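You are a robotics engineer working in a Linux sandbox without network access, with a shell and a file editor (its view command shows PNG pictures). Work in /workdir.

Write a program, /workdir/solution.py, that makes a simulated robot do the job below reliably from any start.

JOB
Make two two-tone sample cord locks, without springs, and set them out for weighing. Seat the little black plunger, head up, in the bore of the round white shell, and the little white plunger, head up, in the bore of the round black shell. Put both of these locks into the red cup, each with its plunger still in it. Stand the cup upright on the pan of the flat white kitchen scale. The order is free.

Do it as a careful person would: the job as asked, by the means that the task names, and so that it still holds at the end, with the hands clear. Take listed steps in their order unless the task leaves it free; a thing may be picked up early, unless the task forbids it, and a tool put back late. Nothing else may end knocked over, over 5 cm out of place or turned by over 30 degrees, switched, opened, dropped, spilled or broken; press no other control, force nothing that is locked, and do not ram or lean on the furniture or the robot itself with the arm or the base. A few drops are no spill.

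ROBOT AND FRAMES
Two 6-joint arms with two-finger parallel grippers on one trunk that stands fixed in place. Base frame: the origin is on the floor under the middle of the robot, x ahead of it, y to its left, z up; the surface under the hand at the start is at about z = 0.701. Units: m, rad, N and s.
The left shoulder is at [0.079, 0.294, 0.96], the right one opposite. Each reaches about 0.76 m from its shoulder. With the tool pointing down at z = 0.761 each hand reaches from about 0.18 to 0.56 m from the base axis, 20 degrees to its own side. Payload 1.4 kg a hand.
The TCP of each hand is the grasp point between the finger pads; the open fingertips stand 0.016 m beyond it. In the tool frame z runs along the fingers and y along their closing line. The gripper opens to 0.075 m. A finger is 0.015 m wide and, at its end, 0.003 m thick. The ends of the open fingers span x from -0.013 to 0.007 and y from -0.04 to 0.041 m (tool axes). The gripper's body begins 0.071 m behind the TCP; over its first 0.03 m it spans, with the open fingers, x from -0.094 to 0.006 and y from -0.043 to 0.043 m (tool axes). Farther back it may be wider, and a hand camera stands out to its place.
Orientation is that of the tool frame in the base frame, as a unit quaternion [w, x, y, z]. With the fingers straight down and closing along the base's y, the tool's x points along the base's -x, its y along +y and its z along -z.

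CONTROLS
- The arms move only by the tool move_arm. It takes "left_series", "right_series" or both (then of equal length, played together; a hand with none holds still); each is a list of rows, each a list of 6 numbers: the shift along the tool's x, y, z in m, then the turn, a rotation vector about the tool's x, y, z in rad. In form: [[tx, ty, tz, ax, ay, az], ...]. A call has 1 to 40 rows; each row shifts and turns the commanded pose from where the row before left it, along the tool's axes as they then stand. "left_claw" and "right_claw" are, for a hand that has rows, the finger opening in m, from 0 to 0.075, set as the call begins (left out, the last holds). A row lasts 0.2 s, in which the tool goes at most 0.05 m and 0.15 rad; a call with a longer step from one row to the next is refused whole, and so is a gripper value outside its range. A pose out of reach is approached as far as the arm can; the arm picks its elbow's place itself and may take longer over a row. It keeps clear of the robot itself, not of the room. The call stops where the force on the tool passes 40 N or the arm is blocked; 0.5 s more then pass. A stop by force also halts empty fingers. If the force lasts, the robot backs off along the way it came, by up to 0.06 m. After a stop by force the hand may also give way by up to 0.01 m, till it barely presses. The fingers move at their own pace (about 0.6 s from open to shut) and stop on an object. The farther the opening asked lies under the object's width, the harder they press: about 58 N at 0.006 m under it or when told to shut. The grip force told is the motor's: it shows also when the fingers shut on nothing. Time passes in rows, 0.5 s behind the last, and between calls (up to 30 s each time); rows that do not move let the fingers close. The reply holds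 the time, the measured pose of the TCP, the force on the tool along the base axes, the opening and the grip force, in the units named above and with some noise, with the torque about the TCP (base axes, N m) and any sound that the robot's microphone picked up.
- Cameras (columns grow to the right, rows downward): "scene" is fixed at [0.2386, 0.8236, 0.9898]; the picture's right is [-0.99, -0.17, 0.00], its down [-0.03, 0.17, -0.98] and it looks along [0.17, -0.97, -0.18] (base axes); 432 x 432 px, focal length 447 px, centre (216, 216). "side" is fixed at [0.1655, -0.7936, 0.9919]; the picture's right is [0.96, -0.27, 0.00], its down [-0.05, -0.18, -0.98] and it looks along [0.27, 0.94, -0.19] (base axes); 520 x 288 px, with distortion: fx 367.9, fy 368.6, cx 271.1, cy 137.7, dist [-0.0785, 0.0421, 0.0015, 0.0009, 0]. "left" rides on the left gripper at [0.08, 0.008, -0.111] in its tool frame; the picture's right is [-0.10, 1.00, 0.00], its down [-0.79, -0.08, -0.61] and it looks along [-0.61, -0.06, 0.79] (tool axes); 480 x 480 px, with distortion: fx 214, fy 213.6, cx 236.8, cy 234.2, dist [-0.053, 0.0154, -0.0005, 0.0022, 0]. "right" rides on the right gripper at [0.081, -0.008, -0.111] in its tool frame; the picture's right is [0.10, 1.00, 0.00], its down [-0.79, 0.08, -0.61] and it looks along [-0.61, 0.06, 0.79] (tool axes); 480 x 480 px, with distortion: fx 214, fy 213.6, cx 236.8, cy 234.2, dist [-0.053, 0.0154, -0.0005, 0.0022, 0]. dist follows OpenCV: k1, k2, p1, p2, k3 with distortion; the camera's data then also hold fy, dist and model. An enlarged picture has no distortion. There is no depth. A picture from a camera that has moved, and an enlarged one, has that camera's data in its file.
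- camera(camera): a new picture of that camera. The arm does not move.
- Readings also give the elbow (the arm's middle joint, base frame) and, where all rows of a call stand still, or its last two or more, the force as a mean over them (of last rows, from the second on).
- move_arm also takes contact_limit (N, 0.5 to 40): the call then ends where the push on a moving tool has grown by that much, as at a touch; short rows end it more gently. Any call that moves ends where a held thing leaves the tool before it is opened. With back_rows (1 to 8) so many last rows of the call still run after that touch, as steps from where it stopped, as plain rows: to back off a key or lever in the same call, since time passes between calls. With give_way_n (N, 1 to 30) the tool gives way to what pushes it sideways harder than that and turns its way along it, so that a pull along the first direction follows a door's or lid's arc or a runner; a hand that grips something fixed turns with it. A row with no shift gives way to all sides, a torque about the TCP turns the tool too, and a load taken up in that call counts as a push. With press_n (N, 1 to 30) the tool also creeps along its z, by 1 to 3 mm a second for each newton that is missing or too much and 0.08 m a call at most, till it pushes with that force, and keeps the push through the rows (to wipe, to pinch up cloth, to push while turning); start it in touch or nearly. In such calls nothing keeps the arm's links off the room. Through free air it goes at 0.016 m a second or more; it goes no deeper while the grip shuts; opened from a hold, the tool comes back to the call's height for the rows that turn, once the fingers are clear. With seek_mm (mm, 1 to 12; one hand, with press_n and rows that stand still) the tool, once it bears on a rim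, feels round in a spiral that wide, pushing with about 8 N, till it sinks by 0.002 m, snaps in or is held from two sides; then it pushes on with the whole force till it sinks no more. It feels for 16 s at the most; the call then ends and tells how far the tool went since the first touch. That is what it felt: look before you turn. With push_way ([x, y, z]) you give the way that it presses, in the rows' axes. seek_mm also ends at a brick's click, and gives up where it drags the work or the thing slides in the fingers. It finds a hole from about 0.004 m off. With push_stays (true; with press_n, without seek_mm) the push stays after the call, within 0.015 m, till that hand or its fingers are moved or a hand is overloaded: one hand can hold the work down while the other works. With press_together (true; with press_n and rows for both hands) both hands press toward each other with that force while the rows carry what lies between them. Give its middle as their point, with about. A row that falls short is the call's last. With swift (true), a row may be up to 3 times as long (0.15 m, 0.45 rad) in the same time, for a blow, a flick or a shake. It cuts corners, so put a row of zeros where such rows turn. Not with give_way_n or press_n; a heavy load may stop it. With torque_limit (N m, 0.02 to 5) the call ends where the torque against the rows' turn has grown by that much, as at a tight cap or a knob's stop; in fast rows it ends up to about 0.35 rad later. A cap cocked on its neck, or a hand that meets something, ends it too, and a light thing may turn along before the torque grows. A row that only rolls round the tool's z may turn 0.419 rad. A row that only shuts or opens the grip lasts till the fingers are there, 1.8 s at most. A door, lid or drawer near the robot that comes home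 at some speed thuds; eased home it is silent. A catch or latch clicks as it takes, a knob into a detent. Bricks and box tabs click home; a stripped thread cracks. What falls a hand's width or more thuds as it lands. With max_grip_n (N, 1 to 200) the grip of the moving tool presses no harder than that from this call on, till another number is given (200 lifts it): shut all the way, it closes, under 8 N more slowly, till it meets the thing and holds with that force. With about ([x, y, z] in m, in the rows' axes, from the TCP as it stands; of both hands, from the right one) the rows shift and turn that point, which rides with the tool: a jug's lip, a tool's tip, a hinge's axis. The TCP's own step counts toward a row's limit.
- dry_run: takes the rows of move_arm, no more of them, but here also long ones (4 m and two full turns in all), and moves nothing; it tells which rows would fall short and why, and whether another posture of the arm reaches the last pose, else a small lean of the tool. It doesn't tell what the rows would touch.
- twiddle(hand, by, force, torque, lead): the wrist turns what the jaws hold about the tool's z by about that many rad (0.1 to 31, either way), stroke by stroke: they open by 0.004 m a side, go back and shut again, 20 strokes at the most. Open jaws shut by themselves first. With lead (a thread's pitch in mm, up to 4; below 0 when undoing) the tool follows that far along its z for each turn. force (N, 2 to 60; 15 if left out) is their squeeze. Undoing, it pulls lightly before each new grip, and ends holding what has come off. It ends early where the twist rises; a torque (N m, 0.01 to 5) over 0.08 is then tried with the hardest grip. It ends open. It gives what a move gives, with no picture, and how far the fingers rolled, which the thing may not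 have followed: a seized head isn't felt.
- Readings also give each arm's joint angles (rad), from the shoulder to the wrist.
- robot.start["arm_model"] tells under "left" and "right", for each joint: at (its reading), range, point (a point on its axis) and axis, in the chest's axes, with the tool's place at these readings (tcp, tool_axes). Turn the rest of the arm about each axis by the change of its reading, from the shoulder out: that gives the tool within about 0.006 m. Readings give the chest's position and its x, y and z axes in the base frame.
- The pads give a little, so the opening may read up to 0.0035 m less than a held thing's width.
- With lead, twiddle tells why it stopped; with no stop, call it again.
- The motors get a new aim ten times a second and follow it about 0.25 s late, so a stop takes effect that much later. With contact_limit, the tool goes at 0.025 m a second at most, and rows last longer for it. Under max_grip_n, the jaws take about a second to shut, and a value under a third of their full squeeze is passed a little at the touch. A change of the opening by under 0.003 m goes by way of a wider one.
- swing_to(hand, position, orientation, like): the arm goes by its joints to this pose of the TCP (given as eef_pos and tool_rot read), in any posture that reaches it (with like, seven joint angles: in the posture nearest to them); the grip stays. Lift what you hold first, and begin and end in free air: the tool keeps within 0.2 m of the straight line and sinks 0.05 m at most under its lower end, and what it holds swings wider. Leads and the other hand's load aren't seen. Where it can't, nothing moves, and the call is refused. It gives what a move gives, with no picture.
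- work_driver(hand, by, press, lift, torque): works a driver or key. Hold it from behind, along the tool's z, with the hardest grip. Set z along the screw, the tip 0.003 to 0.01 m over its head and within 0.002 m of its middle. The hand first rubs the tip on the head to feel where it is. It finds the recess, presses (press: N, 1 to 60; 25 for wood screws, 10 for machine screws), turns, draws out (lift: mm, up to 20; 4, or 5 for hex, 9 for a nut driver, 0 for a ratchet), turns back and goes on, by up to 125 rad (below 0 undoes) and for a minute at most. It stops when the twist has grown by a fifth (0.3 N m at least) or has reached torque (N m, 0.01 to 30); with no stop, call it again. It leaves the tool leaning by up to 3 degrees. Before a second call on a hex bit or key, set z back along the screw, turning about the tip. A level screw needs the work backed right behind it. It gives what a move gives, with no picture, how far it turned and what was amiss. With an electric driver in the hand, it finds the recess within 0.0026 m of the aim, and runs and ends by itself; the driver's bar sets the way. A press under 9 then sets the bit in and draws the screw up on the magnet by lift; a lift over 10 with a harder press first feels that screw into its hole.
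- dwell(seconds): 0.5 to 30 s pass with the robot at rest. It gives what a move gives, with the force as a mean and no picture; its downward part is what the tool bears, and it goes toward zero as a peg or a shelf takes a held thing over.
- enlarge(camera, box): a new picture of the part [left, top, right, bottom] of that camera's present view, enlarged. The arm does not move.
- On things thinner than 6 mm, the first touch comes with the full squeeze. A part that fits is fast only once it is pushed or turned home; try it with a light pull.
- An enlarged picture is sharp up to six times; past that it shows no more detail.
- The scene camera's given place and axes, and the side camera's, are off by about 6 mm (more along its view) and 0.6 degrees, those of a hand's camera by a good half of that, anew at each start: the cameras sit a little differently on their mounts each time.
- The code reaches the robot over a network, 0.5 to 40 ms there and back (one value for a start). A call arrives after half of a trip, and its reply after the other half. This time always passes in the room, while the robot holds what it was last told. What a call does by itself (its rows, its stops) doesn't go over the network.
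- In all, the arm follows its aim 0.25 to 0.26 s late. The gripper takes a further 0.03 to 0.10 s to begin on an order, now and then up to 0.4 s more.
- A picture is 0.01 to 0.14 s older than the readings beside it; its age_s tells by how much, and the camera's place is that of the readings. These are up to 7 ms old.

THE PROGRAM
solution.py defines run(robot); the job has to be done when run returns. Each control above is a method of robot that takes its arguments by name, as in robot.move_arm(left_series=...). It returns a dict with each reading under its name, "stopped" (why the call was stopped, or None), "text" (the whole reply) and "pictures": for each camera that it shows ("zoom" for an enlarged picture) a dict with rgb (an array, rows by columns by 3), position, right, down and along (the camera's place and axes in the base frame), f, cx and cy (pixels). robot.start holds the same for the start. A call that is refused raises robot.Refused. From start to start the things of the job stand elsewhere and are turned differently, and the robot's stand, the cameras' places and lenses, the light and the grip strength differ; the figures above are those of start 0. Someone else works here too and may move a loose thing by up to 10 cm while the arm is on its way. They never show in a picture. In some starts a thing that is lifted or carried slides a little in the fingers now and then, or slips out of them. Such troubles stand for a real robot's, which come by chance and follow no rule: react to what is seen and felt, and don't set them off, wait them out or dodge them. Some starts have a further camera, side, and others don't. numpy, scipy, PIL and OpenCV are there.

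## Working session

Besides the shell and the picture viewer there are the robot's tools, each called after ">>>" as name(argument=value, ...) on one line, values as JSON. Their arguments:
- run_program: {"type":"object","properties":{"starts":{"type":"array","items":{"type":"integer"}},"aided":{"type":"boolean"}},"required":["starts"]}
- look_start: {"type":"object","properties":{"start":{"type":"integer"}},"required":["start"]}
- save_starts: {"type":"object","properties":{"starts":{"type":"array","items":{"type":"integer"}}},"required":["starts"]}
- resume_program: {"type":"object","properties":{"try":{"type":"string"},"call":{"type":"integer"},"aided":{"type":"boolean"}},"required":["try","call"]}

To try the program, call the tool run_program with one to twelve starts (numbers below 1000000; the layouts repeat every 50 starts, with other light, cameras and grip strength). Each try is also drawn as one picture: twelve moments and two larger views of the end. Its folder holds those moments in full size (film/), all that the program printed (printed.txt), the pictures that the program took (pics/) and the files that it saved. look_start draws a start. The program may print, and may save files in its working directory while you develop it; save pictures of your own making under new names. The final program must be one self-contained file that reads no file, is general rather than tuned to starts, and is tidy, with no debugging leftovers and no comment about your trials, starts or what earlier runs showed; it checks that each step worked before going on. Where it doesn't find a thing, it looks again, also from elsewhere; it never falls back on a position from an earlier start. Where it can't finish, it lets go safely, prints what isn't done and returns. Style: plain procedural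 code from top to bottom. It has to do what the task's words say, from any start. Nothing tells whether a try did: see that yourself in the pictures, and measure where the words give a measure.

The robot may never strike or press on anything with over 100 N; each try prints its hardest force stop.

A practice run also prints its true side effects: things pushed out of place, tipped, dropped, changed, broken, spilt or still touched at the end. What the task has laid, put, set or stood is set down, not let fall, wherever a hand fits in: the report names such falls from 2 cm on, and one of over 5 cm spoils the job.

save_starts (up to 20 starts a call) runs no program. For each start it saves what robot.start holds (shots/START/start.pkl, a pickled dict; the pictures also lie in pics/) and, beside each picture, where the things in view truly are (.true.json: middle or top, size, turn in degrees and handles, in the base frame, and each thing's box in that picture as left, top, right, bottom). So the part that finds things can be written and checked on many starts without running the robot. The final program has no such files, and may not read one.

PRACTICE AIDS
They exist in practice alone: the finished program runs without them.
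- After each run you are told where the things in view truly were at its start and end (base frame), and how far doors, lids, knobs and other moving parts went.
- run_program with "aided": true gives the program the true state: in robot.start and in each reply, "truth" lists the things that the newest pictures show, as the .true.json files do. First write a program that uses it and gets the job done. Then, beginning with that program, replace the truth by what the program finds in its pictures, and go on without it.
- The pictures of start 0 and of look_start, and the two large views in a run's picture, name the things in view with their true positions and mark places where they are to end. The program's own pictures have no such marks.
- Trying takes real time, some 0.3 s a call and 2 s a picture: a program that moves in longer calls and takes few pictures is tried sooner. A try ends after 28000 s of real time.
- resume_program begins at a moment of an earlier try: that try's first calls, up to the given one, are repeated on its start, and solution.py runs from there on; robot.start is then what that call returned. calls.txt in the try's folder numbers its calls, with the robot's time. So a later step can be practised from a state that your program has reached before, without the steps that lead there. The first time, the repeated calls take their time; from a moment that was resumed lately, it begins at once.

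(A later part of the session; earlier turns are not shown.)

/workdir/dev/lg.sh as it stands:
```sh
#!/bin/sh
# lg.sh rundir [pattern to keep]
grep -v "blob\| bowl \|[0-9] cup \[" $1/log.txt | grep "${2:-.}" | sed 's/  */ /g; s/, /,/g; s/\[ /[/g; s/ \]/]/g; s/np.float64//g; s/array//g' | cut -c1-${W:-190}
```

```bash
cd /workdir; W=170 dev/lg.sh runs/031_start3 | grep -v " miss \| over left\| over right\|TRUTH lifted"
```

```text
 3.1 #-1 scale 0.277 [0.32 -0.07 0.72] -1.602
 7.8 #5 scale 0.549 [0.67 0.13 0.72] -0.027
 16.2 #11 scale 0.303 [0.37 0.31 0.72] 0.008
 20.1 #16 scale 0.475 [0.69 0.16 0.72] -0.027
 20.1 #17 SEAT black 0.169 left 0.100
 40.9 #24 grip 8.700
 41.9 #25 held [-3.42 -0. 15.75] [-2.27 -0.16 15.89 3.11] 0.788
 45.5 #27 held [-2.27 -0.16 15.89] [-2.3 -0.1 15.79 -1.24] 0.803
 49.6 #31 OVER 2 [0.9 -0. -1.] T[4 -0 -20] t 5 0
 52.3 #32 IN True [-3.1 -0.5 10.2] T[0 0 -11] t 5 0
 56.3 #34 held [-2.3 -0.1 15.79] [-2.52 -0.13 15.42 0.7] 0.784
 59.1 #37 OVER 1 [0.2 0.9 -2.4] T[3 1 -18] t 3 0
 61.8 #38 IN True [-1.2 0.3 6.7] T[1 0 -10] t 3 0
 65.5 #39 HEAD proud 0.013 0.883 T[0 0 -7] t 0 0
 65.5 #39 PUSH ('shell','black') 0.040 left 0.000
 75.3 #41 pushed [-0.4 -2. -7.4] T[0 0 -1] t 1 0
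 77.9 #42 HEAD seated 0.007 0.942 T[0 0 -2] t 0 0
 77.9 #42 FILL black 0.290 left 0.550
 86.8 #46 grip 17.800
 87.7 #47 held [1.23 -0. 14.26] [3.33 0.16 10.75 0.] 0.672
 90.5 #48 cup [510.32 191.1 765.78] [0.31 0.21 57.] 0.935
 91.9 #49 cup [512.13 190.17 765.51] [0.67 0.1 57.] 0.796
 93.6 #49 depth [-3.7 -1.1 -47.9]
 93.6 #49 TRUTH low pl[282,36,709]/0 pl[525,190,718]/3 sh[525,190,715]/3 re[511,190,734]/0 sh[288,262,709]/0
101.2 #49 TRUTH out pl[282,36,709]/0 pl[524,191,715]/0 sh[524,191,713]/0 re[511,191,734]/0 sh[288,262,709]/0
101.2 #49 SEAT white 0.081 left 0.000
122.7 #56 grip 8.300
123.6 #57 held [0.56 0. 18.88] [1.06 -0.09 19.29 -0.04] 0.838
127.3 #59 held [1.06 -0.09 19.29] [1.03 -0.08 19.37 0.04] 0.829
130.3 #62 OVER 1 [-0.3 -0.4 -2.2] T[0 0 -17] t 1 0
133.0 #63 IN True [7.8 -1.3 5.1] T[5 -1 -6] t 3 51
137.3 #65 held [1.03 -0.08 19.37] [1.01 -0.09 19.39 -0.24] 0.830
140.3 #68 OVER 1 [0.6 0.1 -1.] T[1 1 -17] t 0 0
142.9 #69 IN True [0.8 0. 10.7] T[1 0 -4] t 1 0
147.2 #70 HEAD seated 0.009 0.839 T[1 -1 -2] t 0 0
147.2 #70 FILL white 0.878 left 0.270
154.6 #73 grip 17.800
155.6 #74 held [0.5 -0. 13.63] [0.05 -0.01 13.41 0.] 0.834
158.7 #75 cup [511.29 189.78 765.98] [1.3 -0.52 56.98] 0.819
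159.9 #76 cup [511.59 190.1 765.26] [1.42 0.23 56.98] 0.829
161.8 #76 depth [-0.3 0. -45.3]
161.8 #76 TRUTH low pl[501,192,722]/2 pl[523,190,717]/2 sh[523,190,715]/2 re[510,190,735]/2 sh[501,192,720]/2
165.5 #76 TRUTH out pl[497,194,715]/0 pl[521,192,715]/0 sh[521,191,713]/0 re[503,190,734]/0 sh[498,193,713]/0
165.5 #76 PEER 1.248 left
172.1 #77 cup [503.37 188.46 767.35] [0.03 -0.23 57.] 0.989
172.1 #78 TRUTH peer pl[497,194,715]/0 pl[521,192,715]/0 sh[521,191,713]/0 re[503,190,734]/0 sh[498,193,713]/0
172.1 #78 in cup white 0.780 [3. 5.]
172.1 #78 in cup black 0.470 [2. -18.]
172.1 #78 rest 156.750
172.1 #78 SEARCH ('shell','black')
212.1 #91 PEER 1.163 left
218.9 #92 cup [503.05 188.43 766.91] [0.36 -0.47 57.] 0.992
218.9 #93 TRUTH peer pl[497,194,715]/0 pl[521,192,715]/0 sh[521,191,713]/0 re[503,190,734]/0 sh[498,193,713]/0
218.9 #93 in cup white 0.750 [3. 4.5]
218.9 #93 in cup black 0.419 [2. -18.5]
218.9 #93 rest 152.500
218.9 #93 SCALE 1.809 left [0.66 0.1 0.77 -0.56 0.85 0.16]
231.0 #93 scale 0.344 [0.69 0.16 0.72] -0.027
231.0 #93 MOVE CUP [0.7 0.16 0.72] 2.356 left [0.49 0.15 0.75 -0.4 0.92 0.16] [0.69 0.12 0.77 -0.37 0.92 0.16]
237.4 #94 cup [505.64 187.92 766.17] [0.5 -0.36 57.] 0.866
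238.4 #95 cup [506.79 189.67 767.05] [-0.27 -0.35 57.] 0.828
243.3 #95 pinched 6.100
243.3 #95 TRUTH pinched pl[498,194,717]/3 pl[522,191,718]/3 sh[522,192,716]/3 re[503,191,736]/3 sh[498,194,715]/3
244.7 #95 TRUTH cup lifted pl[497,194,763]/3 pl[522,192,764]/3 sh[522,192,762]/3 re[503,191,782]/3 sh[498,194,761]/3
244.7 #96 holds 1.000
247.6 #96 TRUTH cup over pl[686,164,762]/5 pl[711,162,764]/5 sh[711,163,762]/5 re[691,161,781]/5 sh[686,164,760]/5
247.6 #97 holds 1.000
250.0 #97 sank 12.624 [694.18 161. 786.06]
251.8 #97 sank -0.528 [700.75 158.85 786.43]
251.8 #97 TRUTH cup down pl[694,162,736]/7 pl[719,160,739]/7 sh[719,160,737]/7 re[699,159,755]/7 sh[694,162,734]/7
255.7 #97 TRUTH cup set pl[686,160,733]/0 pl[708,156,733]/0 sh[708,156,731]/0 re[693,158,752]/0 sh[686,161,731]/0
255.7 #98 cup [695.46 157.56 786.18] [0.06 -0.47 57.] 0.740
257.5 #98 scale 0.234 [0.69 0.16 0.72] -0.027
257.5 #98 OFF [-15. 1. 2.] [0.06 -0.47 57.]
```

```bash
cd /workdir; W=170 dev/lg.sh runs/031_start5 | grep -v " miss \| over left\| over right\|TRUTH lifted"
```

```text
 3.1 #-1 scale 0.270 [0.3 -0.08 0.72] -3.107
 8.7 #7 scale 0.579 [0.63 0.1 0.72] 0.008
 17.2 #13 scale 0.250 [0.31 -0.08 0.72] 3.088
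 21.7 #19 scale 0.415 [0.67 0.09 0.72] -0.062
 21.7 #20 SEAT black 0.454 right 0.100
 48.0 #27 grip 8.600
 48.9 #28 held [-1.21 -0. 19.9] [0.05 0.05 20.69 0.28] 0.802
 52.4 #30 held [0.05 0.05 20.69] [0.05 0.01 20.64 -1.51] 0.839
 58.0 #35 OVER 3 [-0.6 -0. -2.2] T[0 0 -18] t 2 0
 60.7 #35 heard: snap
 60.7 #36 IN True [1.2 -0.3 10.2] T[0 0 -3] t 2 0
 64.4 #37 HEAD seated 0.007 0.925 T[1 -0 -2] t 0 0
 64.4 #37 FILL black 0.307 left 0.550
 81.9 #42 grip 17.500
 82.8 #43 held [-2.48 0. 13.62] [-1.76 -0.11 12.18 0.] 0.836
 86.3 #44 cup [432.65 138.92 772.28] [-2.55 0.26 56.94] 0.828
 87.7 #45 cup [430.6 139.41 771.95] [-3.44 0.46 56.89] 0.792
 89.6 #45 depth [5.7 0.1 -43.9]
 89.6 #45 TRUTH low pl[394,-16,709]/0 pl[446,140,723]/5 sh[446,140,721]/5 re[429,148,734]/0 sh[289,236,709]/0
 97.2 #45 TRUTH out pl[394,-16,709]/0 pl[448,142,715]/0 sh[448,142,713]/0 re[431,149,734]/0 sh[289,236,709]/0
 97.2 #45 SEAT white 0.805 left 0.100
121.3 #53 grip 8.600
122.2 #54 held [0.37 -0. 17.75] [0.42 -0.19 17.97 0.39] 0.856
126.3 #56 held [0.42 -0.19 17.97] [0.31 -0.19 18.14 0.33] 0.835
127.4 #58 OVER 0 [-0.7 0. -2.2] T[-1 1 -17] t 2 0
130.1 #59 IN True [-0.3 0.4 9.4] T[-1 1 -6] t 2 2
134.1 #60 HEAD seated 0.009 0.791 T[0 0 -2] t 0 0
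134.1 #60 FILL white 0.123 left 0.270
141.3 #63 grip 17.900
142.2 #64 held [-1.5 0. 13.13] [-1.65 -0.04 12.3 0.] 0.852
145.1 #65 cup [434.13 138.63 769.6] [-1.3 0.11 56.98] 0.819
146.3 #66 cup [432.63 140.88 767.44] [-2.42 0.53 56.95] 0.801
148.2 #66 depth [0.7 0.6 -45.9]
148.2 #66 TRUTH low pl[421,152,722]/2 pl[447,143,716]/1 sh[448,143,714]/1 re[430,150,735]/1 sh[421,153,720]/2
151.0 #66 TRUTH out pl[419,154,715]/0 pl[444,146,715]/0 sh[444,146,713]/0 re[427,153,734]/0 sh[419,154,713]/0
151.0 #66 PEER 0.741 left
155.9 #67 cup [430.59 134.99 767.73] [-2.89 0.86 56.92] 0.977
155.9 #68 TRUTH peer pl[419,154,715]/0 pl[444,146,715]/0 sh[444,146,713]/0 re[427,153,734]/0 sh[419,154,713]/0
155.9 #68 in cup white 0.492 [0. 6.5]
155.9 #68 in cup black 0.255 [-2. 11.]
155.9 #68 rest 256.000
155.9 #68 SEARCH ('shell','black')
200.0 #92 SEARCH ('shell','white')
246.9 #139 PEER 0.753 left
254.5 #140 cup [430.7 134.45 767.71] [-2.34 0.73 56.95] 0.983
254.5 #141 TRUTH peer pl[419,154,715]/0 pl[444,146,715]/0 sh[444,146,713]/0 re[427,153,734]/0 sh[419,154,713]/0
254.5 #141 in cup white 0.505 [0. 6.]
254.5 #141 in cup black 0.266 [-2.5 10.]
254.5 #141 rest 257.000
254.5 #141 SCALE 1.331 left [0.61 0.08 0.77 -0.78 0.75 0.16]
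266.6 #141 scale 0.381 [0.66 0.09 0.72] -0.062
266.6 #141 MOVE CUP [0.66 0.09 0.72] 1.866 left [0.42 0.1 0.75 -0.42 0.85 0.16] [0.64 0.06 0.77 -0.63 0.85 0.16]
274.0 #142 cup [432.57 139.32 777.3] [-3.3 1.15 56.89] 0.909
275.0 #143 cup [433.96 141.45 776.78] [-3.46 1.58 56.87] 0.870
280.1 #143 pinched 5.100
280.1 #143 TRUTH pinched pl[423,154,717]/2 pl[447,144,717]/2 sh[447,144,714]/2 re[434,153,735]/2 sh[423,154,714]/2
281.4 #143 TRUTH cup lifted pl[423,154,763]/2 pl[446,145,763]/2 sh[447,144,760]/2 re[433,153,781]/2 sh[423,155,760]/2
281.4 #144 holds 1.000
284.1 #144 TRUTH cup over pl[643,104,750]/1 pl[666,87,750]/1 sh[666,86,748]/1 re[655,99,768]/1 sh[643,104,747]/1
284.1 #145 holds 1.000
286.6 #145 sank 3.817 [661.66 89.3 796.]
286.6 #145 TRUTH cup down pl[648,102,734]/2 pl[671,85,735]/2 sh[671,85,732]/2 re[660,97,753]/2 sh[648,102,732]/2
290.1 #145 TRUTH cup set pl[641,103,733]/0 pl[663,84,733]/0 sh[663,84,731]/0 re[653,97,752]/0 sh[641,103,731]/0
290.1 #146 NO CUP
290.1 #146 SEARCH cup
295.1 #147 SCALE 2.207 left [0.67 0.13 0.77 -0.03 0.92 -0.16]
312.0 #147 scale 0.176 [0.7 -0.02 0.72] -1.707
312.0 #147 SEARCH scale
316.3 #147 scale 0.237 [0.56 0.29 0.72] -0.657
318.9 #147 scale 0.357 [0.66 0.09 0.72] -0.027
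318.9 #147 SCALE 2.288 left [0.67 0.13 0.77 -0.02 0.92 -0.16]
336.6 #147 scale 0.222 [0.7 0.2 0.72] -1.427
336.6 #147 SEARCH scale
340.4 #147 scale 0.235 [0.57 0.29 0.72] -0.657
342.5 #147 scale 0.362 [0.66 0.09 0.72] -0.027
342.5 #147 SCALE 2.269 left [0.67 0.13 0.77 -0.02 0.92 -0.16]
361.3 #147 scale 0.171 [0.7 -0.02 0.72] -1.602
361.3 #147 SEARCH scale
365.1 #147 scale 0.233 [0.57 0.29 0.72] -0.692
367.4 #147 scale 0.374 [0.66 0.09 0.72] -0.027
367.4 #147 SCALE 2.267 left [0.67 0.13 0.77 -0.02 0.92 -0.16]
384.1 #147 scale 0.286 [0.77 0.23 0.72] 1.583
384.1 #147 MOVE CUP [0.76 0.25 0.72] inf left [0.63 0.08 0.75 -1.54 0.3 0.16] [0.73 0.23 0.77 -1.28 0.3 0.16]
392.6 #147 scale 0.309 [0.77 0.23 0.72] 1.583
392.6 #147 OFF [-160. 104. 17.] [-2.95 0.71 56.92]
```

```bash
cd /workdir; W=150 dev/lg.sh runs/031_start0 | grep -v " miss \| over left\| over right\|TRUTH lifted" | head -120
```

```text
 3.7 #-1 scale 0.201 [0.47 -0.19 0.72] 0.498
 7.9 #4 scale 0.524 [0.64 0.1 0.72] -0.062
 14.4 #4 scale 0.258 [0.62 0.12 0.72] -0.027
 17.6 #5 scale 0.451 [0.63 0.12 0.72] -0.027
 17.6 #6 SEAT black 0.741 right 0.100
 43.2 #12 grip 8.300
 44.1 #13 held [-0.32 -0. 16.69] [0.34 0.26 17.47 1.66] 0.861
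 45.8 #13 STOP stopped in row 5 (right hand): the held thing left the tool; the commanded pose is now the measured one []
 45.8 #13 LOST ('plunger','white') 0.000 [0.28 -0.1 0.73]
 45.8 #13 TRUTH pl[312,-17,709]/0 pl[287,-133,706]/1 sh[244,106,709]/0 re[460,140,734]/0 sh[344,56,709]/0
 45.8 #13 SEAT black 0.396 right 0.100
 60.0 #19 grip 8.400
 61.0 #20 held [3.52 0. 16.12] [3.77 0.36 15.76 5.35] 0.762
 62.9 #20 STOP stopped in row 6 (right hand): the held thing left the tool; the commanded pose is now the measured one []
 62.9 #20 LOST ('plunger','white') 0.000 [0.28 -0.05 0.74]
 62.9 #20 TRUTH pl[312,-17,709]/0 pl[287,-134,706]/1 sh[244,106,709]/0 re[460,140,734]/0 sh[344,56,709]/0
 62.9 #20 SEAT black 0.625 left 0.000
 78.4 #26 SEARCH ('plunger','white')
 84.9 #28 SEAT black 0.812 right 0.200
110.3 #36 grip 8.400
111.2 #37 held [0.9 0. 16.6] [0.85 0.2 16.08 3.39] 0.844
113.2 #37 STOP stopped in row 7 (right hand): the held thing left the tool; the commanded pose is now the measured one []
113.2 #37 LOST ('plunger','white') 0.000 [0.27 -0.05 0.73]
113.2 #37 TRUTH pl[312,-17,709]/0 pl[287,-134,706]/1 sh[244,106,709]/0 re[460,140,734]/0 sh[344,56,709]/0
113.2 #37 SEAT black 0.719 left 0.000
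128.8 #43 SEARCH ('plunger','white')
135.0 #45 SEAT black 0.809 right 0.200
158.8 #51 grip 8.400
159.7 #52 held [-0.56 0. 16.88] [-0.21 0.15 16.08 1.82] 0.928
160.8 #52 STOP stopped in row 2 (right hand): the force on the tool passed its limit at 40 N (the readings are from after the stop); the commanded pos
160.8 #52 LOST ('plunger','white') 0.000 [0.29 -0.13 0.71]
160.8 #52 TRUTH pl[312,-17,709]/0 pl[287,-134,706]/4 sh[244,106,709]/0 re[460,140,734]/0 sh[344,56,709]/0
160.8 #52 SEAT black 0.379 right 0.100
173.9 #56 grip 8.300
174.8 #57 held [1.21 -0. 16.25] [0.74 0.25 15.39 3.37] 0.931
176.8 #57 STOP stopped in row 7 (right hand): the held thing left the tool; the commanded pose is now the measured one []
176.8 #57 LOST ('plunger','white') 0.000 [0.27 -0.05 0.73]
176.8 #57 TRUTH pl[312,-17,709]/0 pl[288,-131,706]/1 sh[244,106,709]/0 re[460,140,734]/0 sh[344,56,709]/0
176.8 #57 SEAT black 0.560 left 0.000
192.4 #63 SEARCH ('plunger','white')
198.7 #65 SEAT black 0.811 right 0.200
222.6 #71 grip 8.400
223.5 #72 held [1.25 0. 16.61] [1.31 0.23 16.67 2.24] 0.879
225.1 #72 STOP stopped in row 5 (right hand): the held thing left the tool; the commanded pose is now the measured one []
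225.1 #72 LOST ('plunger','white') 0.000 [0.28 -0.09 0.73]
225.1 #72 TRUTH pl[312,-17,709]/0 pl[289,-131,706]/1 sh[244,106,709]/0 re[460,140,734]/0 sh[344,56,709]/0
225.1 #72 SEAT black 0.378 right 0.100
237.6 #76 grip 8.300
238.5 #77 held [1.02 0. 17.78] [0.85 0.32 17.02 4.81] 0.869
240.3 #77 STOP stopped in row 6 (right hand): the held thing left the tool; the commanded pose is now the measured one []
240.3 #77 LOST ('plunger','white') 0.000 [0.28 -0.06 0.73]
240.3 #77 TRUTH pl[312,-17,709]/0 pl[289,-131,706]/1 sh[244,106,709]/0 re[460,140,734]/0 sh[344,56,709]/0
240.3 #77 SEAT black 0.482 right 0.100
252.9 #82 grip 8.500
254.3 #82 STOP stopped in row 2 (right hand): the held thing left the tool; the commanded pose is now the measured one []
254.3 #82 LOST ('plunger','white') 0.000 [0.29 -0.13 0.74]
254.3 #82 TRUTH pl[312,-17,709]/0 pl[289,-131,706]/1 sh[244,106,709]/0 re[460,140,734]/0 sh[344,56,709]/0
254.3 #82 SEAT black 0.378 right 0.100
267.0 #86 grip 8.300
267.9 #87 held [1.88 0. 17.52] [2.24 0.35 17.13 4.86] 0.789
269.7 #87 STOP stopped in row 6 (right hand): the held thing left the tool; the commanded pose is now the measured one []
269.7 #87 LOST ('plunger','white') 0.000 [0.28 -0.06 0.73]
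269.7 #87 TRUTH pl[312,-17,709]/0 pl[288,-131,706]/1 sh[244,106,709]/0 re[460,140,734]/0 sh[344,56,709]/0
269.7 #87 SEAT black 0.463 right 0.100
282.3 #91 grip 8.400
283.2 #92 held [2.9 0. 16.33] [2.5 0.28 15.95 4.55] 0.857
285.0 #92 STOP stopped in row 6 (right hand): the held thing left the tool; the commanded pose is now the measured one []
285.0 #92 LOST ('plunger','white') 0.000 [0.28 -0.07 0.73]
285.0 #92 TRUTH pl[312,-17,709]/0 pl[288,-131,706]/1 sh[244,106,709]/0 re[460,140,734]/0 sh[344,56,709]/0
285.0 #92 SEAT black 0.393 right 0.100
297.3 #96 grip 8.400
298.2 #97 held [3.45 0. 17.87] [3.42 0.37 17.41 4.37] 0.766
299.9 #97 STOP stopped in row 6 (right hand): the held thing left the tool; the commanded pose is now the measured one []
299.9 #97 LOST ('plunger','white') 0.000 [0.28 -0.07 0.73]
299.9 #97 TRUTH pl[312,-17,709]/0 pl[288,-131,706]/1 sh[244,106,709]/0 re[460,140,734]/0 sh[344,56,709]/0
299.9 #97 SEAT black 0.389 right 0.100
313.8 #102 grip 8.400
314.7 #103 held [4.24 0. 19.64] [3.98 0.4 19.44 4.43] 0.701
316.4 #103 STOP stopped in row 5 (right hand): the held thing left the tool; the commanded pose is now the measured one []
316.4 #103 LOST ('plunger','white') 0.000 [0.28 -0.08 0.73]
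316.4 #103 TRUTH pl[312,-17,709]/0 pl[289,-131,706]/1 sh[244,106,709]/0 re[460,140,734]/0 sh[344,56,709]/0
316.4 #103 SEAT black 0.378 right 0.100
329.0 #107 grip 8.400
329.9 #108 held [-0.98 0. 17.57] [-0.91 0.22 17.1 3.71] 0.925
331.3 #108 STOP stopped in row 2 (right hand): the force on the tool passed its limit at 40 N (the readings are from after the stop); the commanded po
331.3 #108 set down ('plunger','white') [0.34 -0.1 0.71 0.77 0.18 0.]
336.0 #108 sank -0.150 [287.51 -134.77 711.98]
336.0 #108 TRUTH down pl[312,-17,709]/0 pl[289,-131,706]/5 sh[244,106,709]/0 re[460,140,734]/0 sh[344,56,709]/0
336.8 #108 STOP stopped in row 1 (right hand): the force on the tool passed its limit at 40 N (the readings are from after the stop); the commanded po
337.9 #108 TRUTH set pl[312,-17,709]/0 pl[289,-131,706]/1 sh[244,106,709]/0 re[460,140,734]/0 sh[344,56,709]/0
337.9 #108 SEAT white 0.308 left 0.000
362.1 #115 grip 8.500
363.0 #116 held [-1.21 -0. 17.21] [-1.04 0.15 17.19 0.04] 0.812
365.8 #118 held [-1.04 0.15 17.19] [-1. 0.15 17.11 -0.22] 0.794
372.3 #123 OVER 3 [-0.3 0.9 0.3] T[1 1 -16] t 1 0
375.0 #124 IN True [0.3 0.3 10.1] T[1 1 -6] t 1 1
378.8 #125 HEAD seated 0.009 0.848 T[0 0 -2] t 0 0
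378.8 #125 FILL white 0.570 left 0.550
385.5 #128 FILL white 0.570 left 0.550
391.5 #131 FILL white 0.570 left 0.550
397.3 #134 FILL white 0.570 left 0.550
403.0 #137 FILL white 0.570 left 0.550
408.9 #140 FILL white 0.570 left 0.550
414.8 #143 FILL white 0.570 left 0.550
420.5 #146 FILL white 0.570 left 0.550
426.3 #149 FILL white 0.570 left 0.550
431.9 #152 FILL white 0.570 left 0.550
437.6 #155 FILL white 0.570 left 0.550
443.8 #158 FILL white 0.570 left 0.550
449.6 #161 FILL white 0.570 left 0.550
455.2 #164 FILL white 0.570 left 0.550
460.6 #167 FILL white 0.570 left 0.550
466.1 #170 PEER 0.886 left
471.5 #171 cup [456.85 144.57 765.57] [1.96 0.17 56.97] 0.995
471.5 #172 TRUTH peer pl[344,55,711]/0 pl[289,-131,706]/1 sh[244,106,709]/0 re[460,140,734]/0 sh[344,55,709]/0
471.5 #172 in cup white 0.000 [26.5 2.5]
471.5 #172 in cup black 0.000 [3. -26.]
471.5 #172 rest 0.000
471.5 #172 SEAT black 0.580 right 0.100
491.5 #178 grip 8.400
```

```bash
cd /workdir; W=170 dev/lg.sh runs/031_start6 | grep -v " miss \| over left\| over right\|TRUTH lifted"
```

```text
 3.0 #-1 scale 0.211 [0.34 -0.09 0.72] -1.567
 8.2 #6 scale 0.340 [0.73 0.07 0.72] -0.062
 15.6 #9 scale 0.197 [0.37 0.04 0.72] -0.097
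 19.4 #11 scale 0.279 [0.62 0.23 0.72] -1.217
 19.4 #12 SEAT black 4.056 right 0.300
 19.4 #12 SHIFT ('plunger','white') [0.34 0.05 0.7] 0.393 right 0.300
 44.7 #17 grip 0.000
 47.1 #17 SEAT black 3.850 right 0.300
 47.1 #17 SHIFT ('plunger','white') [0.34 0.05 0.7] 0.180 right 0.300
 59.4 #20 SEARCH ('plunger','white')
 62.1 #21 SEAT black 5.210 right 0.300
 71.4 #23 SEAT black 6.060 right -0.200
 71.4 #23 SHIFT ('plunger','white') [0.34 0.05 0.7] 2.120 right 0.700
 79.9 #24 SEARCH ('plunger','white')
 83.1 #25 SEAT black 2.668 right 0.300
 90.7 #27 SEARCH ('plunger','white')
 94.5 #28 SEAT black 2.617 right 0.300
102.0 #29 SEARCH ('plunger','white')
105.3 #30 SEAT black 2.704 right 0.300
112.5 #31 SEARCH ('plunger','white')
116.0 #32 SEAT black 2.609 right 0.300
123.4 #33 SEARCH ('plunger','white')
126.7 #34 SEAT black 2.737 right 0.300
134.8 #36 SEARCH ('plunger','white')
139.5 #37 SEAT black 6.043 right -0.100
146.9 #37 SEARCH ('plunger','white')
152.1 #38 SEAT black 6.056 right -0.100
159.4 #38 SEARCH ('plunger','white')
164.8 #39 SEAT black 6.341 right -0.200
172.2 #39 SEARCH ('plunger','white')
177.4 #40 SEAT black 2.625 right 0.300
184.9 #41 SEARCH ('plunger','white')
188.2 #42 SEAT black 5.932 right -0.100
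195.6 #42 SEARCH ('plunger','white')
200.8 #43 SEAT black 2.608 right 0.300
208.3 #44 SEARCH ('plunger','white')
211.8 #45 SEAT black 6.213 right -0.200
219.3 #45 SEAT white 0.211 left 0.000
247.0 #51 grip 8.500
247.9 #52 held [-1.79 -0. 14.9] [-1.6 0.89 15.22 1.2] 0.764
251.9 #54 held [-1.6 0.89 15.22] [-1.53 0.2 15.25 0.56] 0.813
253.1 #56 OVER 0 [0.7 0.6 -2.] T[0 1 -17] t 4 0
255.8 #57 IN True [-0.6 -0. 8.2] T[0 0 -8] t 4 1
259.8 #58 HEAD seated 0.009 0.806 T[-1 0 -2] t 0 0
259.8 #58 FILL white 0.087 left 0.550
269.8 #63 grip 17.900
270.8 #64 held [-0.91 0. 13.56] [-1.26 -0.04 13.82 0.] 0.753
274.1 #65 cup [517.49 82.16 773.63] [-4.46 -1.9 56.79] 0.819
275.4 #66 cup [515.09 82.17 772.79] [-5.21 -1.78 56.73] 0.810
277.4 #66 depth [-0.2 -3.1 -46.5]
277.4 #66 TRUTH low pl[528,90,720]/2 pl[455,-134,706]/89 sh[411,72,709]/0 re[515,95,735]/2 sh[528,90,717]/2
280.4 #66 TRUTH out pl[529,93,715]/0 pl[455,-134,706]/89 sh[411,72,709]/0 re[517,96,734]/0 sh[529,93,713]/0
280.4 #66 PEER 1.736 left
287.1 #68 cup [525.12 68.98 778.56] [-3.42 2.65 56.84] 0.993
287.1 #69 TRUTH peer pl[529,93,715]/0 pl[455,-134,706]/89 sh[411,72,709]/0 re[517,96,734]/0 sh[529,93,713]/0
287.1 #69 in cup white 0.946 [-3.5 -13.]
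287.1 #69 in cup black 0.285 [-1.5 -10.]
287.1 #69 rest 0.000
287.1 #69 SEARCH ('plunger','white')
302.0 #78 SEAT black 2.567 right 0.300
302.0 #78 SHIFT ('plunger','white') [0.33 0. 0.7] 0.462 right 0.300
313.5 #79 SEARCH ('plunger','white')
317.1 #80 SEAT black 6.143 right -0.200
317.1 #80 SHIFT ('plunger','white') [0.33 0. 0.7] 2.248 right 0.700
324.5 #81 SEARCH ('plunger','white')
327.8 #82 SEAT black 2.499 right 0.300
335.8 #83 SEARCH ('plunger','white')
339.5 #84 SEAT black 5.763 right -0.100
339.5 #84 SHIFT ('plunger','white') [0.33 0. 0.7] 1.607 right 0.700
348.3 #85 SEARCH ('plunger','white')
351.8 #86 SEAT black 6.262 right -0.200
360.3 #86 SEARCH ('plunger','white')
365.6 #87 SEAT black 2.468 right 0.300
374.9 #88 SEARCH ('plunger','white')
378.6 #89 SEAT black 2.467 right 0.300
388.2 #90 SEARCH ('plunger','white')
391.8 #91 SEAT black 2.467 right 0.300
400.2 #92 SEARCH ('plunger','white')
403.7 #93 SEAT black 2.467 right 0.300
413.9 #94 SEARCH ('plunger','white')
417.4 #95 SEAT black 6.073 right -0.100
426.0 #95 SEARCH ('plunger','white')
431.3 #96 SEAT black 2.479 right 0.300
439.3 #97 SEARCH ('plunger','white')
443.0 #98 SEAT black 2.468 right 0.300
451.6 #99 SEARCH ('plunger','white')
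455.1 #100 SEAT black 6.081 right -0.100
462.9 #100 SEARCH ('plunger','white')
468.1 #101 SEAT black 2.467 right 0.300
476.1 #102 SEARCH ('plunger','white')
479.6 #103 SEAT black 5.651 right -0.100
487.0 #103 SEARCH ('plunger','white')
492.2 #104 SEAT black 2.469 right 0.300
505.4 #105 PEER 2.202 left
512.0 #106 cup [523.83 68.28 779.97] [-3.12 2.55 56.86] 0.989
512.0 #107 TRUTH peer pl[529,93,715]/0 pl[455,-134,706]/89 sh[411,72,709]/0 re[517,96,734]/0 sh[529,93,713]/0
512.0 #107 in cup white 0.901 [-3.5 -13.5]
512.0 #107 in cup black 0.290 [-5.5 -18.]
512.0 #107 rest 0.000
512.0 #107 SCALE inf left [0.7 0.07 0.77 -1.52 0.3 0.16]
512.0 #107 MOVE CUP [0.36 -0.01 0.7] 0.501 left [0.49 0.05 0.75 -1.21 0.3 0.16] [0.33 -0.03 0.75 -0.95 0.3 0.16]
531.0 #108 cup [527.6 81.35 778.6] [-5.35 0.39 56.75] 0.958
532.1 #109 cup [526.01 82.32 776.65] [-5.2 0.17 56.76] 0.950
537.6 #109 pinched 3.700
537.6 #109 TRUTH pinched pl[532,93,716]/1 pl[455,-134,706]/89 sh[411,72,709]/0 re[522,96,734]/1 sh[531,93,713]/1
538.6 #109 TRUTH cup lifted pl[528,96,738]/2 pl[455,-134,706]/89 sh[411,72,709]/0 re[518,98,757]/2 sh[527,96,736]/2
538.6 #110 holds 1.000
541.0 #110 TRUTH cup over pl[367,12,734]/6 pl[455,-134,706]/89 sh[411,72,709]/0 re[358,11,754]/6 sh[366,12,732]/6
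541.0 #111 holds 1.000
543.5 #111 sank 9.401 [360.23 -8.1 778.27]
545.2 #111 sank 1.185 [360.59 -8.8 777.08]
545.2 #111 TRUTH cup down pl[368,12,717]/6 pl[455,-134,706]/89 sh[411,72,709]/0 re[359,12,737]/6 sh[367,12,715]/6
548.7 #111 TRUTH cup set pl[366,13,715]/0 pl[455,-134,706]/89 sh[411,72,709]/0 re[356,13,734]/0 sh[366,13,713]/0
548.7 #112 cup [357.24 -12.64 778.82] [-2.98 1.68 56.9] 0.851
548.7 #112 SCALE inf left [0.7 0.07 0.77 -1.52 0.3 0.16]
548.7 #112 MOVE CUP [0.36 -0.01 0.7] 0.183 right [0.33 0.01 0.75 0.92 0.3 -0.16] [0.33 0.01 0.75 0.92 0.3 -0.16]
571.2 #114 cup [355.51 31.32 778.78] [-1.38 -2.03 56.95] 0.818
571.2 #114 SCALE inf left [0.7 0.07 0.77 -1.52 0.3 0.16]
571.2 #114 MOVE CUP [0.36 -0.01 0.7] 0.183 left [0.33 0.01 0.75 -0.89 0.3 0.16] [0.33 -0.03 0.75 -0.95 0.3 0.16]
593.8 #116 cup [357.96 -10.67 778.63] [-3.04 1.06 56.91] 0.844
593.8 #116 SCALE inf left [0.7 0.07 0.77 -1.52 0.3 0.16]
593.8 #116 MOVE CUP [0.36 -0.01 0.7] 0.183 right [0.33 0.01 0.75 0.92 0.3 -0.16] [0.33 0.01 0.75 0.92 0.3 -0.16]
615.6 #118 cup [355.45 31.31 778.29] [-1.33 -1.97 56.95] 0.828
615.6 #118 SCALE inf left [0.7 0.07 0.77 -1.52 0.3 0.16]
615.6 #118 MOVE CUP [0.36 -0.01 0.7] 0.183 left [0.33 0.01 0.75 -0.89 0.3 0.16] [0.33 -0.03 0.75 -0.95 0.3 0.16]
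636.7 #120 cup [358.13 -9.34 778.62] [-2.93 0.96 56.92] 0.848
```

```bash
cd /workdir; W=200 dev/lg.sh runs/031_start0 | head -44; sed -n 1,60p runs/031_start0/calls.txt | cut -c1-150
```

```text
 3.7 #-1 scale 0.201 [0.47 -0.19 0.72] 0.498
 7.9 #4 scale 0.524 [0.64 0.1 0.72] -0.062
 14.4 #4 scale 0.258 [0.62 0.12 0.72] -0.027
 17.6 #5 scale 0.451 [0.63 0.12 0.72] -0.027
 17.6 #6 SEAT black 0.741 right 0.100
 24.6 #6 over right ('shell','black') 0.090 0.403 [0.25 0.1 0.71 1.28 0.1 0.]
 29.2 #7 over right ('shell','black') 0.040 0.243 [0.24 0.1 0.71 1.29 0.1 0.]
 31.5 #8 over right ('plunger','white') 0.090 0.036 [0.28 -0.14 0.71 0.94 0.1 0.]
 34.7 #9 over right ('plunger','white') 0.040 0.036 [0.28 -0.14 0.71 0.92 0.1 0.]
 37.3 #10 miss [5.39 -1.45 39.48] [1.87 -0.53 56.97] 0.753
 38.8 #11 miss [-0.62 1.55 7.45] [1.47 -1.24 56.97] 0.722
 39.8 #12 miss [0.03 -0.46 -0.72] [1.19 -2.18 56.95] 0.662
 43.2 #12 grip 8.300
 44.1 #12 TRUTH lifted pl[312,-17,709]/0 pl[287,-133,706]/4 sh[244,106,709]/0 re[460,140,734]/0 sh[344,56,709]/0
 44.1 #13 held [-0.32 -0. 16.69] [0.34 0.26 17.47 1.66] 0.861
 44.1 #13 over right ('shell','black') 0.040 0.272 [0.24 0.1 0.71 1.29 0.1 0.]
 45.8 #13 STOP stopped in row 5 (right hand): the held thing left the tool; the commanded pose is now the measured one []
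 45.8 #13 LOST ('plunger','white') 0.000 [0.28 -0.1 0.73]
 45.8 #13 TRUTH pl[312,-17,709]/0 pl[287,-133,706]/1 sh[244,106,709]/0 re[460,140,734]/0 sh[344,56,709]/0
 45.8 #13 SEAT black 0.396 right 0.100
 45.8 #13 over right ('plunger','white') 0.090 0.009 [0.28 -0.1 0.71 0.89 0.1 0.]
 50.0 #14 over right ('plunger','white') 0.040 0.036 [0.28 -0.14 0.71 0.92 0.1 0.]
 52.6 #15 miss [7.93 -2.92 40.71] [2.93 0.4 56.92] 0.772
 53.9 #16 miss [-1.29 -0.6 9.03] [2.39 -0.25 56.95] 0.738
 54.8 #17 miss [-0.73 -0.18 -1.57] [1.44 -1.71 56.96] 0.701
 55.8 #18 miss [1.76 0.68 2.12] [1.76 -1.29 56.96] 0.712
 56.7 #19 miss [-2.06 -0.34 -1.36] [1.48 -1.56 56.96] 0.708
 60.0 #19 grip 8.400
 61.0 #19 TRUTH lifted pl[312,-17,709]/0 pl[287,-134,706]/4 sh[244,106,709]/0 re[460,140,734]/0 sh[344,56,709]/0
 61.0 #20 held [3.52 0. 16.12] [3.77 0.36 15.76 5.35] 0.762
 61.0 #20 over right ('shell','black') 0.040 0.272 [0.24 0.1 0.71 1.29 0.1 0.]
 62.9 #20 STOP stopped in row 6 (right hand): the held thing left the tool; the commanded pose is now the measured one []
 62.9 #20 LOST ('plunger','white') 0.000 [0.28 -0.05 0.74]
 62.9 #20 TRUTH pl[312,-17,709]/0 pl[287,-134,706]/1 sh[244,106,709]/0 re[460,140,734]/0 sh[344,56,709]/0
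 62.9 #20 SEAT black 0.625 left 0.000
 69.0 #20 over left ('shell','black') 0.090 0.081 [0.24 0.1 0.71 -1.28 0. 0.]
 73.1 #21 over left ('shell','black') 0.040 0.083 [0.24 0.11 0.71 -1.25 0. 0.]
 75.4 #22 over left ('plunger','white') 0.090 0.688 [0.28 -0.05 0.71 -2.07 0. 0.]
 78.4 #26 SEARCH ('plunger','white')
 84.9 #28 SEAT black 0.812 right 0.200
 90.3 #28 over right ('shell','black') 0.090 0.114 [0.24 0.11 0.71 1.3 0.2 0.]
 95.0 #29 over right ('shell','black') 0.040 0.047 [0.24 0.1 0.71 1.44 0.2 0.]
 97.2 #30 over right ('plunger','white') 0.090 0.037 [0.29 -0.13 0.71 0.95 0.2 0.]
100.4 #31 over right ('plunger','white') 0.040 0.083 [0.28 -0.14 0.71 1.08 0.2 0.]
1 2.2 s move_arm
2 3.7 s move_arm
3 3.7 s enlarge
4 5.2 s enlarge
5 5.6 s enlarge
6 5.8 s enlarge
7 5.9 s enlarge
8 6.0 s enlarge
9 7.9 s move_arm
10 7.9 s enlarge
11 12.0 s move_arm
12 14.4 s move_arm
13 14.4 s enlarge
14 15.7 s enlarge
15 17.6 s move_arm
16 17.6 s enlarge
17 19.2 s enlarge
18 24.6 s move_arm
19 29.2 s move_arm
20 29.2 s enlarge
21 29.3 s enlarge
22 29.3 s enlarge
23 31.5 s move_arm
24 31.5 s enlarge
25 34.7 s move_arm
26 34.7 s enlarge
27 34.8 s enlarge
28 37.3 s move_arm
29 37.3 s enlarge
30 38.8 s move_arm
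31 38.8 s enlarge
32 39.8 s move_arm
33 39.8 s enlarge
34 43.2 s move_arm
35 44.1 s move_arm
36 44.1 s camera
37 44.2 s enlarge
38 45.8 s move_arm
39 45.8 s camera
40 50.0 s move_arm
41 50.0 s enlarge
42 50.0 s enlarge
43 52.6 s move_arm
44 52.6 s enlarge
45 53.9 s move_arm
46 53.9 s enlarge
47 54.8 s move_arm
48 54.8 s enlarge
49 55.8 s move_arm
50 55.8 s enlarge
51 56.7 s move_arm
52 56.7 s enlarge
53 60.0 s move_arm
54 61.0 s move_arm
55 61.0 s camera
56 61.0 s enlarge
57 62.9 s move_arm
58 62.9 s camera
59 69.0 s move_arm
60 73.1 s move_arm
```

```bash
cd /workdir; W=200 dev/lg.sh runs/031_start6 | head -24; grep blob runs/031_start6/log.txt | head -20 | cut -c1-200
```

```text
 3.0 #-1 scale 0.211 [0.34 -0.09 0.72] -1.567
 8.2 #6 scale 0.340 [0.73 0.07 0.72] -0.062
 15.6 #9 scale 0.197 [0.37 0.04 0.72] -0.097
 19.4 #11 scale 0.279 [0.62 0.23 0.72] -1.217
 19.4 #12 SEAT black 4.056 right 0.300
 19.4 #12 SHIFT ('plunger','white') [0.34 0.05 0.7] 0.393 right 0.300
 31.8 #12 over right ('plunger','white') 0.090 0.013 [0.47 -0.13 0.71 0.24 0.3 0.]
 35.3 #13 over right ('plunger','white') 0.040 0.000 [0.46 -0.13 0.71 0.41 0.3 0.]
 38.0 #14 miss [16.04 3.43 40.97] [-1.78 1.04 56.96] 0.741
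 39.4 #15 miss [6.93 -1.99 6.89] [-4.91 -1.55 56.77] 0.763
 40.4 #16 miss [2.73 -3.05 -0.6] [-6.2 -2.33 56.61] 0.732
 41.3 #17 miss [-1.58 -0.85 -0.77] [-5.64 -2.5 56.67] 0.691
 44.7 #17 grip 0.000
 47.1 #17 SEAT black 3.850 right 0.300
 47.1 #17 SHIFT ('plunger','white') [0.34 0.05 0.7] 0.180 right 0.300
 47.1 #17 over right ('plunger','white') 0.040 0.000 [0.45 -0.13 0.71 0.42 0.3 0.]
 57.3 #19 over right ('plunger','white') 0.090 0.000 [0.45 -0.13 0.71 0.42 0.3 0.]
 59.4 #20 SEARCH ('plunger','white')
 62.1 #21 SEAT black 5.210 right 0.300
 62.1 #21 over right ('shell','black') 0.090 2.770 [0.43 0.08 0.71 0.2 0.3 0.]
 67.6 #22 over right ('shell','black') 0.040 1.885 [0.41 0.09 0.71 0.99 0.3 0.]
 71.4 #23 over right ('plunger','white') 0.090 inf [0.52 -0.12 0.71 -1.43 0.3 0.]
 71.4 #23 SEAT black 6.060 right -0.200
 71.4 #23 SHIFT ('plunger','white') [0.34 0.05 0.7] 2.120 right 0.700
  3.0 #0   blob [ 465. -133.  709.] ('plunger', 'white', array([ 469., -131.,  703.]), 0.82, None)
  3.0 #1   blob [430.  80. 709.] ('shell', 'black', array([428.,  78., 717.]), 0.84, None)
  3.0 #2   blob [ 217. -313.  709.] None
  3.0 #3   blob [258. 148. 709.] None
  3.0 #4   blob [260.  99. 709.] None
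  3.0 #5   blob [288.  -6. 709.] ('plunger', 'black', array([289.,  -5., 712.]), 0.9, None)
  3.0 #6   blob [257. 127. 709.] None
  8.2 #8   blob [ 470. -134.  709.] ('plunger', 'white', array([ 470., -133.,  708.]), 0.81, None)
  8.2 #9   blob [ 503. -205.  709.] None
 15.6 #11   blob [376. 211. 709.] ('shell', 'white', array([373., 209., 718.]), 0.93, None)
 35.3 #13   blob [ 454. -129.  709.] ('plunger', 'white', array([ 456., -128.,  703.]), 0.79, None)
 57.3 #19   blob [ 459. -123.  709.] None
 59.4 #20   blob [ 465. -125.  709.] None
 62.1 #21   blob [ 468. -125.  709.] ('plunger', 'white', array([ 522., -119.,  636.]), 0.58, None)
 67.6 #22   blob [421.  92. 709.] ('shell', 'black', array([413.,  90., 719.]), 0.8, None)
 79.9 #24   blob [ 463. -124.  709.] None
 83.1 #25   blob [ 468. -127.  709.] ('plunger', 'white', array([ 463., -126.,  717.]), 0.59, None)
 90.7 #26   blob [ 463. -126.  709.] None
 90.7 #27   blob [ 397. -208.  709.] None
 94.5 #28   blob [ 469. -126.  709.] ('plunger', 'white', array([ 457., -126.,  725.]), 0.55, None)
```

```bash
cd /workdir; cp solution.py dev/last_full.py; cat > solution.py <<'E'
import numpy as np
def show(robot,r,label):
    T=robot.camera(camera='right')['truth']
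    print(label,r['clock'],np.round(np.array(r['right_eef_pos'])*1000,1),r['right_opening'],r['right_grip_force'],r['right_contact_force'],[(t['centre'],t['tilt']) for t in T if t['name']=='cord lock plunger' and t['centre'][1]<-0.1])
def run(robot):
    r=robot.move_arm(right_series=[[0.0]*6]);show(robot,r,'before')
    r=robot.move_arm(right_series=[[0.0]*6]*6,max_grip_n=15,right_claw=0.0);show(robot,r,'shut')
    r=robot.move_arm(right_series=[[0.0]*6]*2);show(robot,r,'wait')
    for i in range(5):
        r=robot.move_arm(right_series=[[0,0,-0.005,0,0,0]]);show(robot,r,'lift')
E
sed -n 25,45p runs/031_start0/calls.txt; ls runs/031_start0 runs/031_start0/pics | head -30
```

```text
25 34.7 s move_arm
26 34.7 s enlarge
27 34.8 s enlarge
28 37.3 s move_arm
29 37.3 s enlarge
30 38.8 s move_arm
31 38.8 s enlarge
32 39.8 s move_arm
33 39.8 s enlarge
34 43.2 s move_arm
35 44.1 s move_arm
36 44.1 s camera
37 44.2 s enlarge
38 45.8 s move_arm
39 45.8 s camera
40 50.0 s move_arm
41 50.0 s enlarge
42 50.0 s enlarge
43 52.6 s move_arm
44 52.6 s enlarge
45 53.9 s move_arm
runs/031_start0:
calls.txt
film
film.png
log.txt
pics
printed.txt
solution.py
trace.pkl

runs/031_start0/pics:
000_left.json
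000_left.png
000_right.json
000_right.png
000_scene.json
000_scene.png
000_side.json
000_side.png
003_zoom.json
003_zoom.png
004_zoom.json
004_zoom.png
006_zoom.json
006_zoom.png
007_zoom.json
007_zoom.png
008_zoom.json
008_zoom.png
009_zoom.json
```

>>> resume_program(try="runs/031_start0", call=33, aided=true)

```text
start 0: the program ran to its end; ended at 48 s after 16 calls; force stops 0; side effects: white plunger is still touched; picture: runs/032_start0/film.png
truly, at the start (base frame, m): cord lock plunger middle [0.312, -0.017, 0.709], turned -18.0 degrees; shell bore top [0.344, 0.056, 0.702], turned -69.0 degrees; cord lock plunger middle [0.287, -0.134, 0.709], turned 135.0 degrees; shell bore top [0.244, 0.106, 0.702], turned -97.0 degrees; cord lock shell middle [0.244, 0.106, 0.709], turned -97.0 degrees; red cup for rejects middle [0.46, 0.14, 0.734], turned -90.0 degrees; cord lock shell middle [0.344, 0.056, 0.709], turned -69.0 degrees; kitchen scale pan top [0.658, 0.11, 0.719], turned -90.0 degrees; cord lock middle [0.458, 0.279, 0.718], turned 20.0 degrees; cord lock middle [0.473, 0.259, 0.718], turned -3.0 degrees; captive push button middle [0.459, 0.301, 0.724], slid to -0.0 (shut 0.0, open 0.003); cord lock middle [0.491, 0.259, 0.718], turned -14.0 degrees; cord lock middle [0.459, 0.301, 0.717], turned -157.0 degrees; captive push button middle [0.493, 0.266, 0.716], slid to -0.0 (shut 0.0, open 0.003); cord lock middle [0.489, 0.298, 0.718], turned 122.0 degrees; cord lock middle [0.463, 0.326, 0.718], turned 151.0 degrees
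truly, at the end (base frame, m): cord lock plunger middle [0.312, -0.017, 0.709], turned -18.0 degrees; shell bore top [0.344, 0.056, 0.702], turned -69.0 degrees; cord lock plunger middle [0.282, -0.137, 0.728], turned 135.0 degrees; shell bore top [0.244, 0.106, 0.702], turned -97.0 degrees; cord lock shell middle [0.244, 0.106, 0.709], turned -97.0 degrees; red cup for rejects middle [0.46, 0.14, 0.734], turned -90.0 degrees; cord lock shell middle [0.344, 0.056, 0.709], turned -69.0 degrees; kitchen scale pan top [0.658, 0.11, 0.719], turned -90.0 degrees; plastic box middle [0.541, -0.15, 0.74], turned -57.0 degrees; captive push button middle [0.459, 0.301, 0.724], slid to -0.0 (shut 0.0, open 0.003); cord lock middle [0.463, 0.326, 0.718], turned 151.0 degrees; cord lock middle [0.477, 0.348, 0.718], turned -66.0 degrees; cord lock middle [0.459, 0.301, 0.717], turned -157.0 degrees; cord lock middle [0.482, 0.324, 0.718], turned 180.0 degrees; cord lock middle [0.458, 0.279, 0.718], turned 20.0 degrees; captive push button middle [0.5, 0.333, 0.724], slid to -0.0 (shut 0.0, open 0.003)
truly, parts that move: captive push button slides from 0 (shut) to 3 (open) mm: -0 at the start, -0 to -0 on the way, -0 at the end; kitchen scale tare button slides from 0 (shut) to 2 (open) mm: -0 at the start, -0 to -0 on the way, -0 at the end
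before 40.6 [ 282.1 -139.9  725.6] 0.0305 0.1 [-0.2, 0.3, 1.3] [([0.287, -0.134, 0.709], 0)]
shut 43.7 [ 281.2 -140.6  725.1] 0.0084 32.4 [-0.8, 0.0, 1.4] [([0.286, -0.133, 0.709], 5)]
wait 44.6 [ 281.2 -140.6  725.1] 0.0084 32.1 [-1.0, -0.9, 0.9] [([0.286, -0.133, 0.709], 5)]
lift 45.4 [ 278.5 -143.2  725.6] 0.0084 31.8 [0.2, 1.4, -3.3] [([0.283, -0.136, 0.709], 4)]
lift 46.1 [ 278.3 -143.7  730.4] 0.0084 31.8 [-0.5, 0.7, -3.1] [([0.282, -0.136, 0.714], 4)]
lift 46.8 [ 278.1 -144.   734.7] 0.0084 31.6 [1.6, 1.4, -2.5] [([0.282, -0.137, 0.718], 4)]
lift 47.6 [ 277.9 -144.6  739.7] 0.0084 31.4 [1.5, 1.9, -3.8] [([0.282, -0.137, 0.723], 4)]
lift 48.3 [ 277.7 -144.5  744.6] 0.0084 32.1 [1.4, 0.0, -2.9] [([0.282, -0.137, 0.728], 4)]
```

```bash
cd /workdir; cat > solution.py <<'E'
import numpy as np
def show(robot,r,label):
    T=robot.camera(camera='right')['truth']
    print(label,r['clock'],np.round(np.array(r['right_eef_pos'])*1000,1),r['right_opening'],r['right_grip_force'],r['right_contact_force'],[(t['centre'],t['tilt']) for t in T if t['name']=='cord lock plunger' and t['centre'][1]<-0.1])
def run(robot):
    show(robot,robot.start,'start');print(robot.start['text'][:700])
    r=robot.move_arm(right_series=[[0.0]*6]);show(robot,r,'before')
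    for i in range(3):
        r=robot.move_arm(right_series=[[0,0,-0.005,0,0,0]]);show(robot,r,'lift')
E

```

```text
(no output)
```

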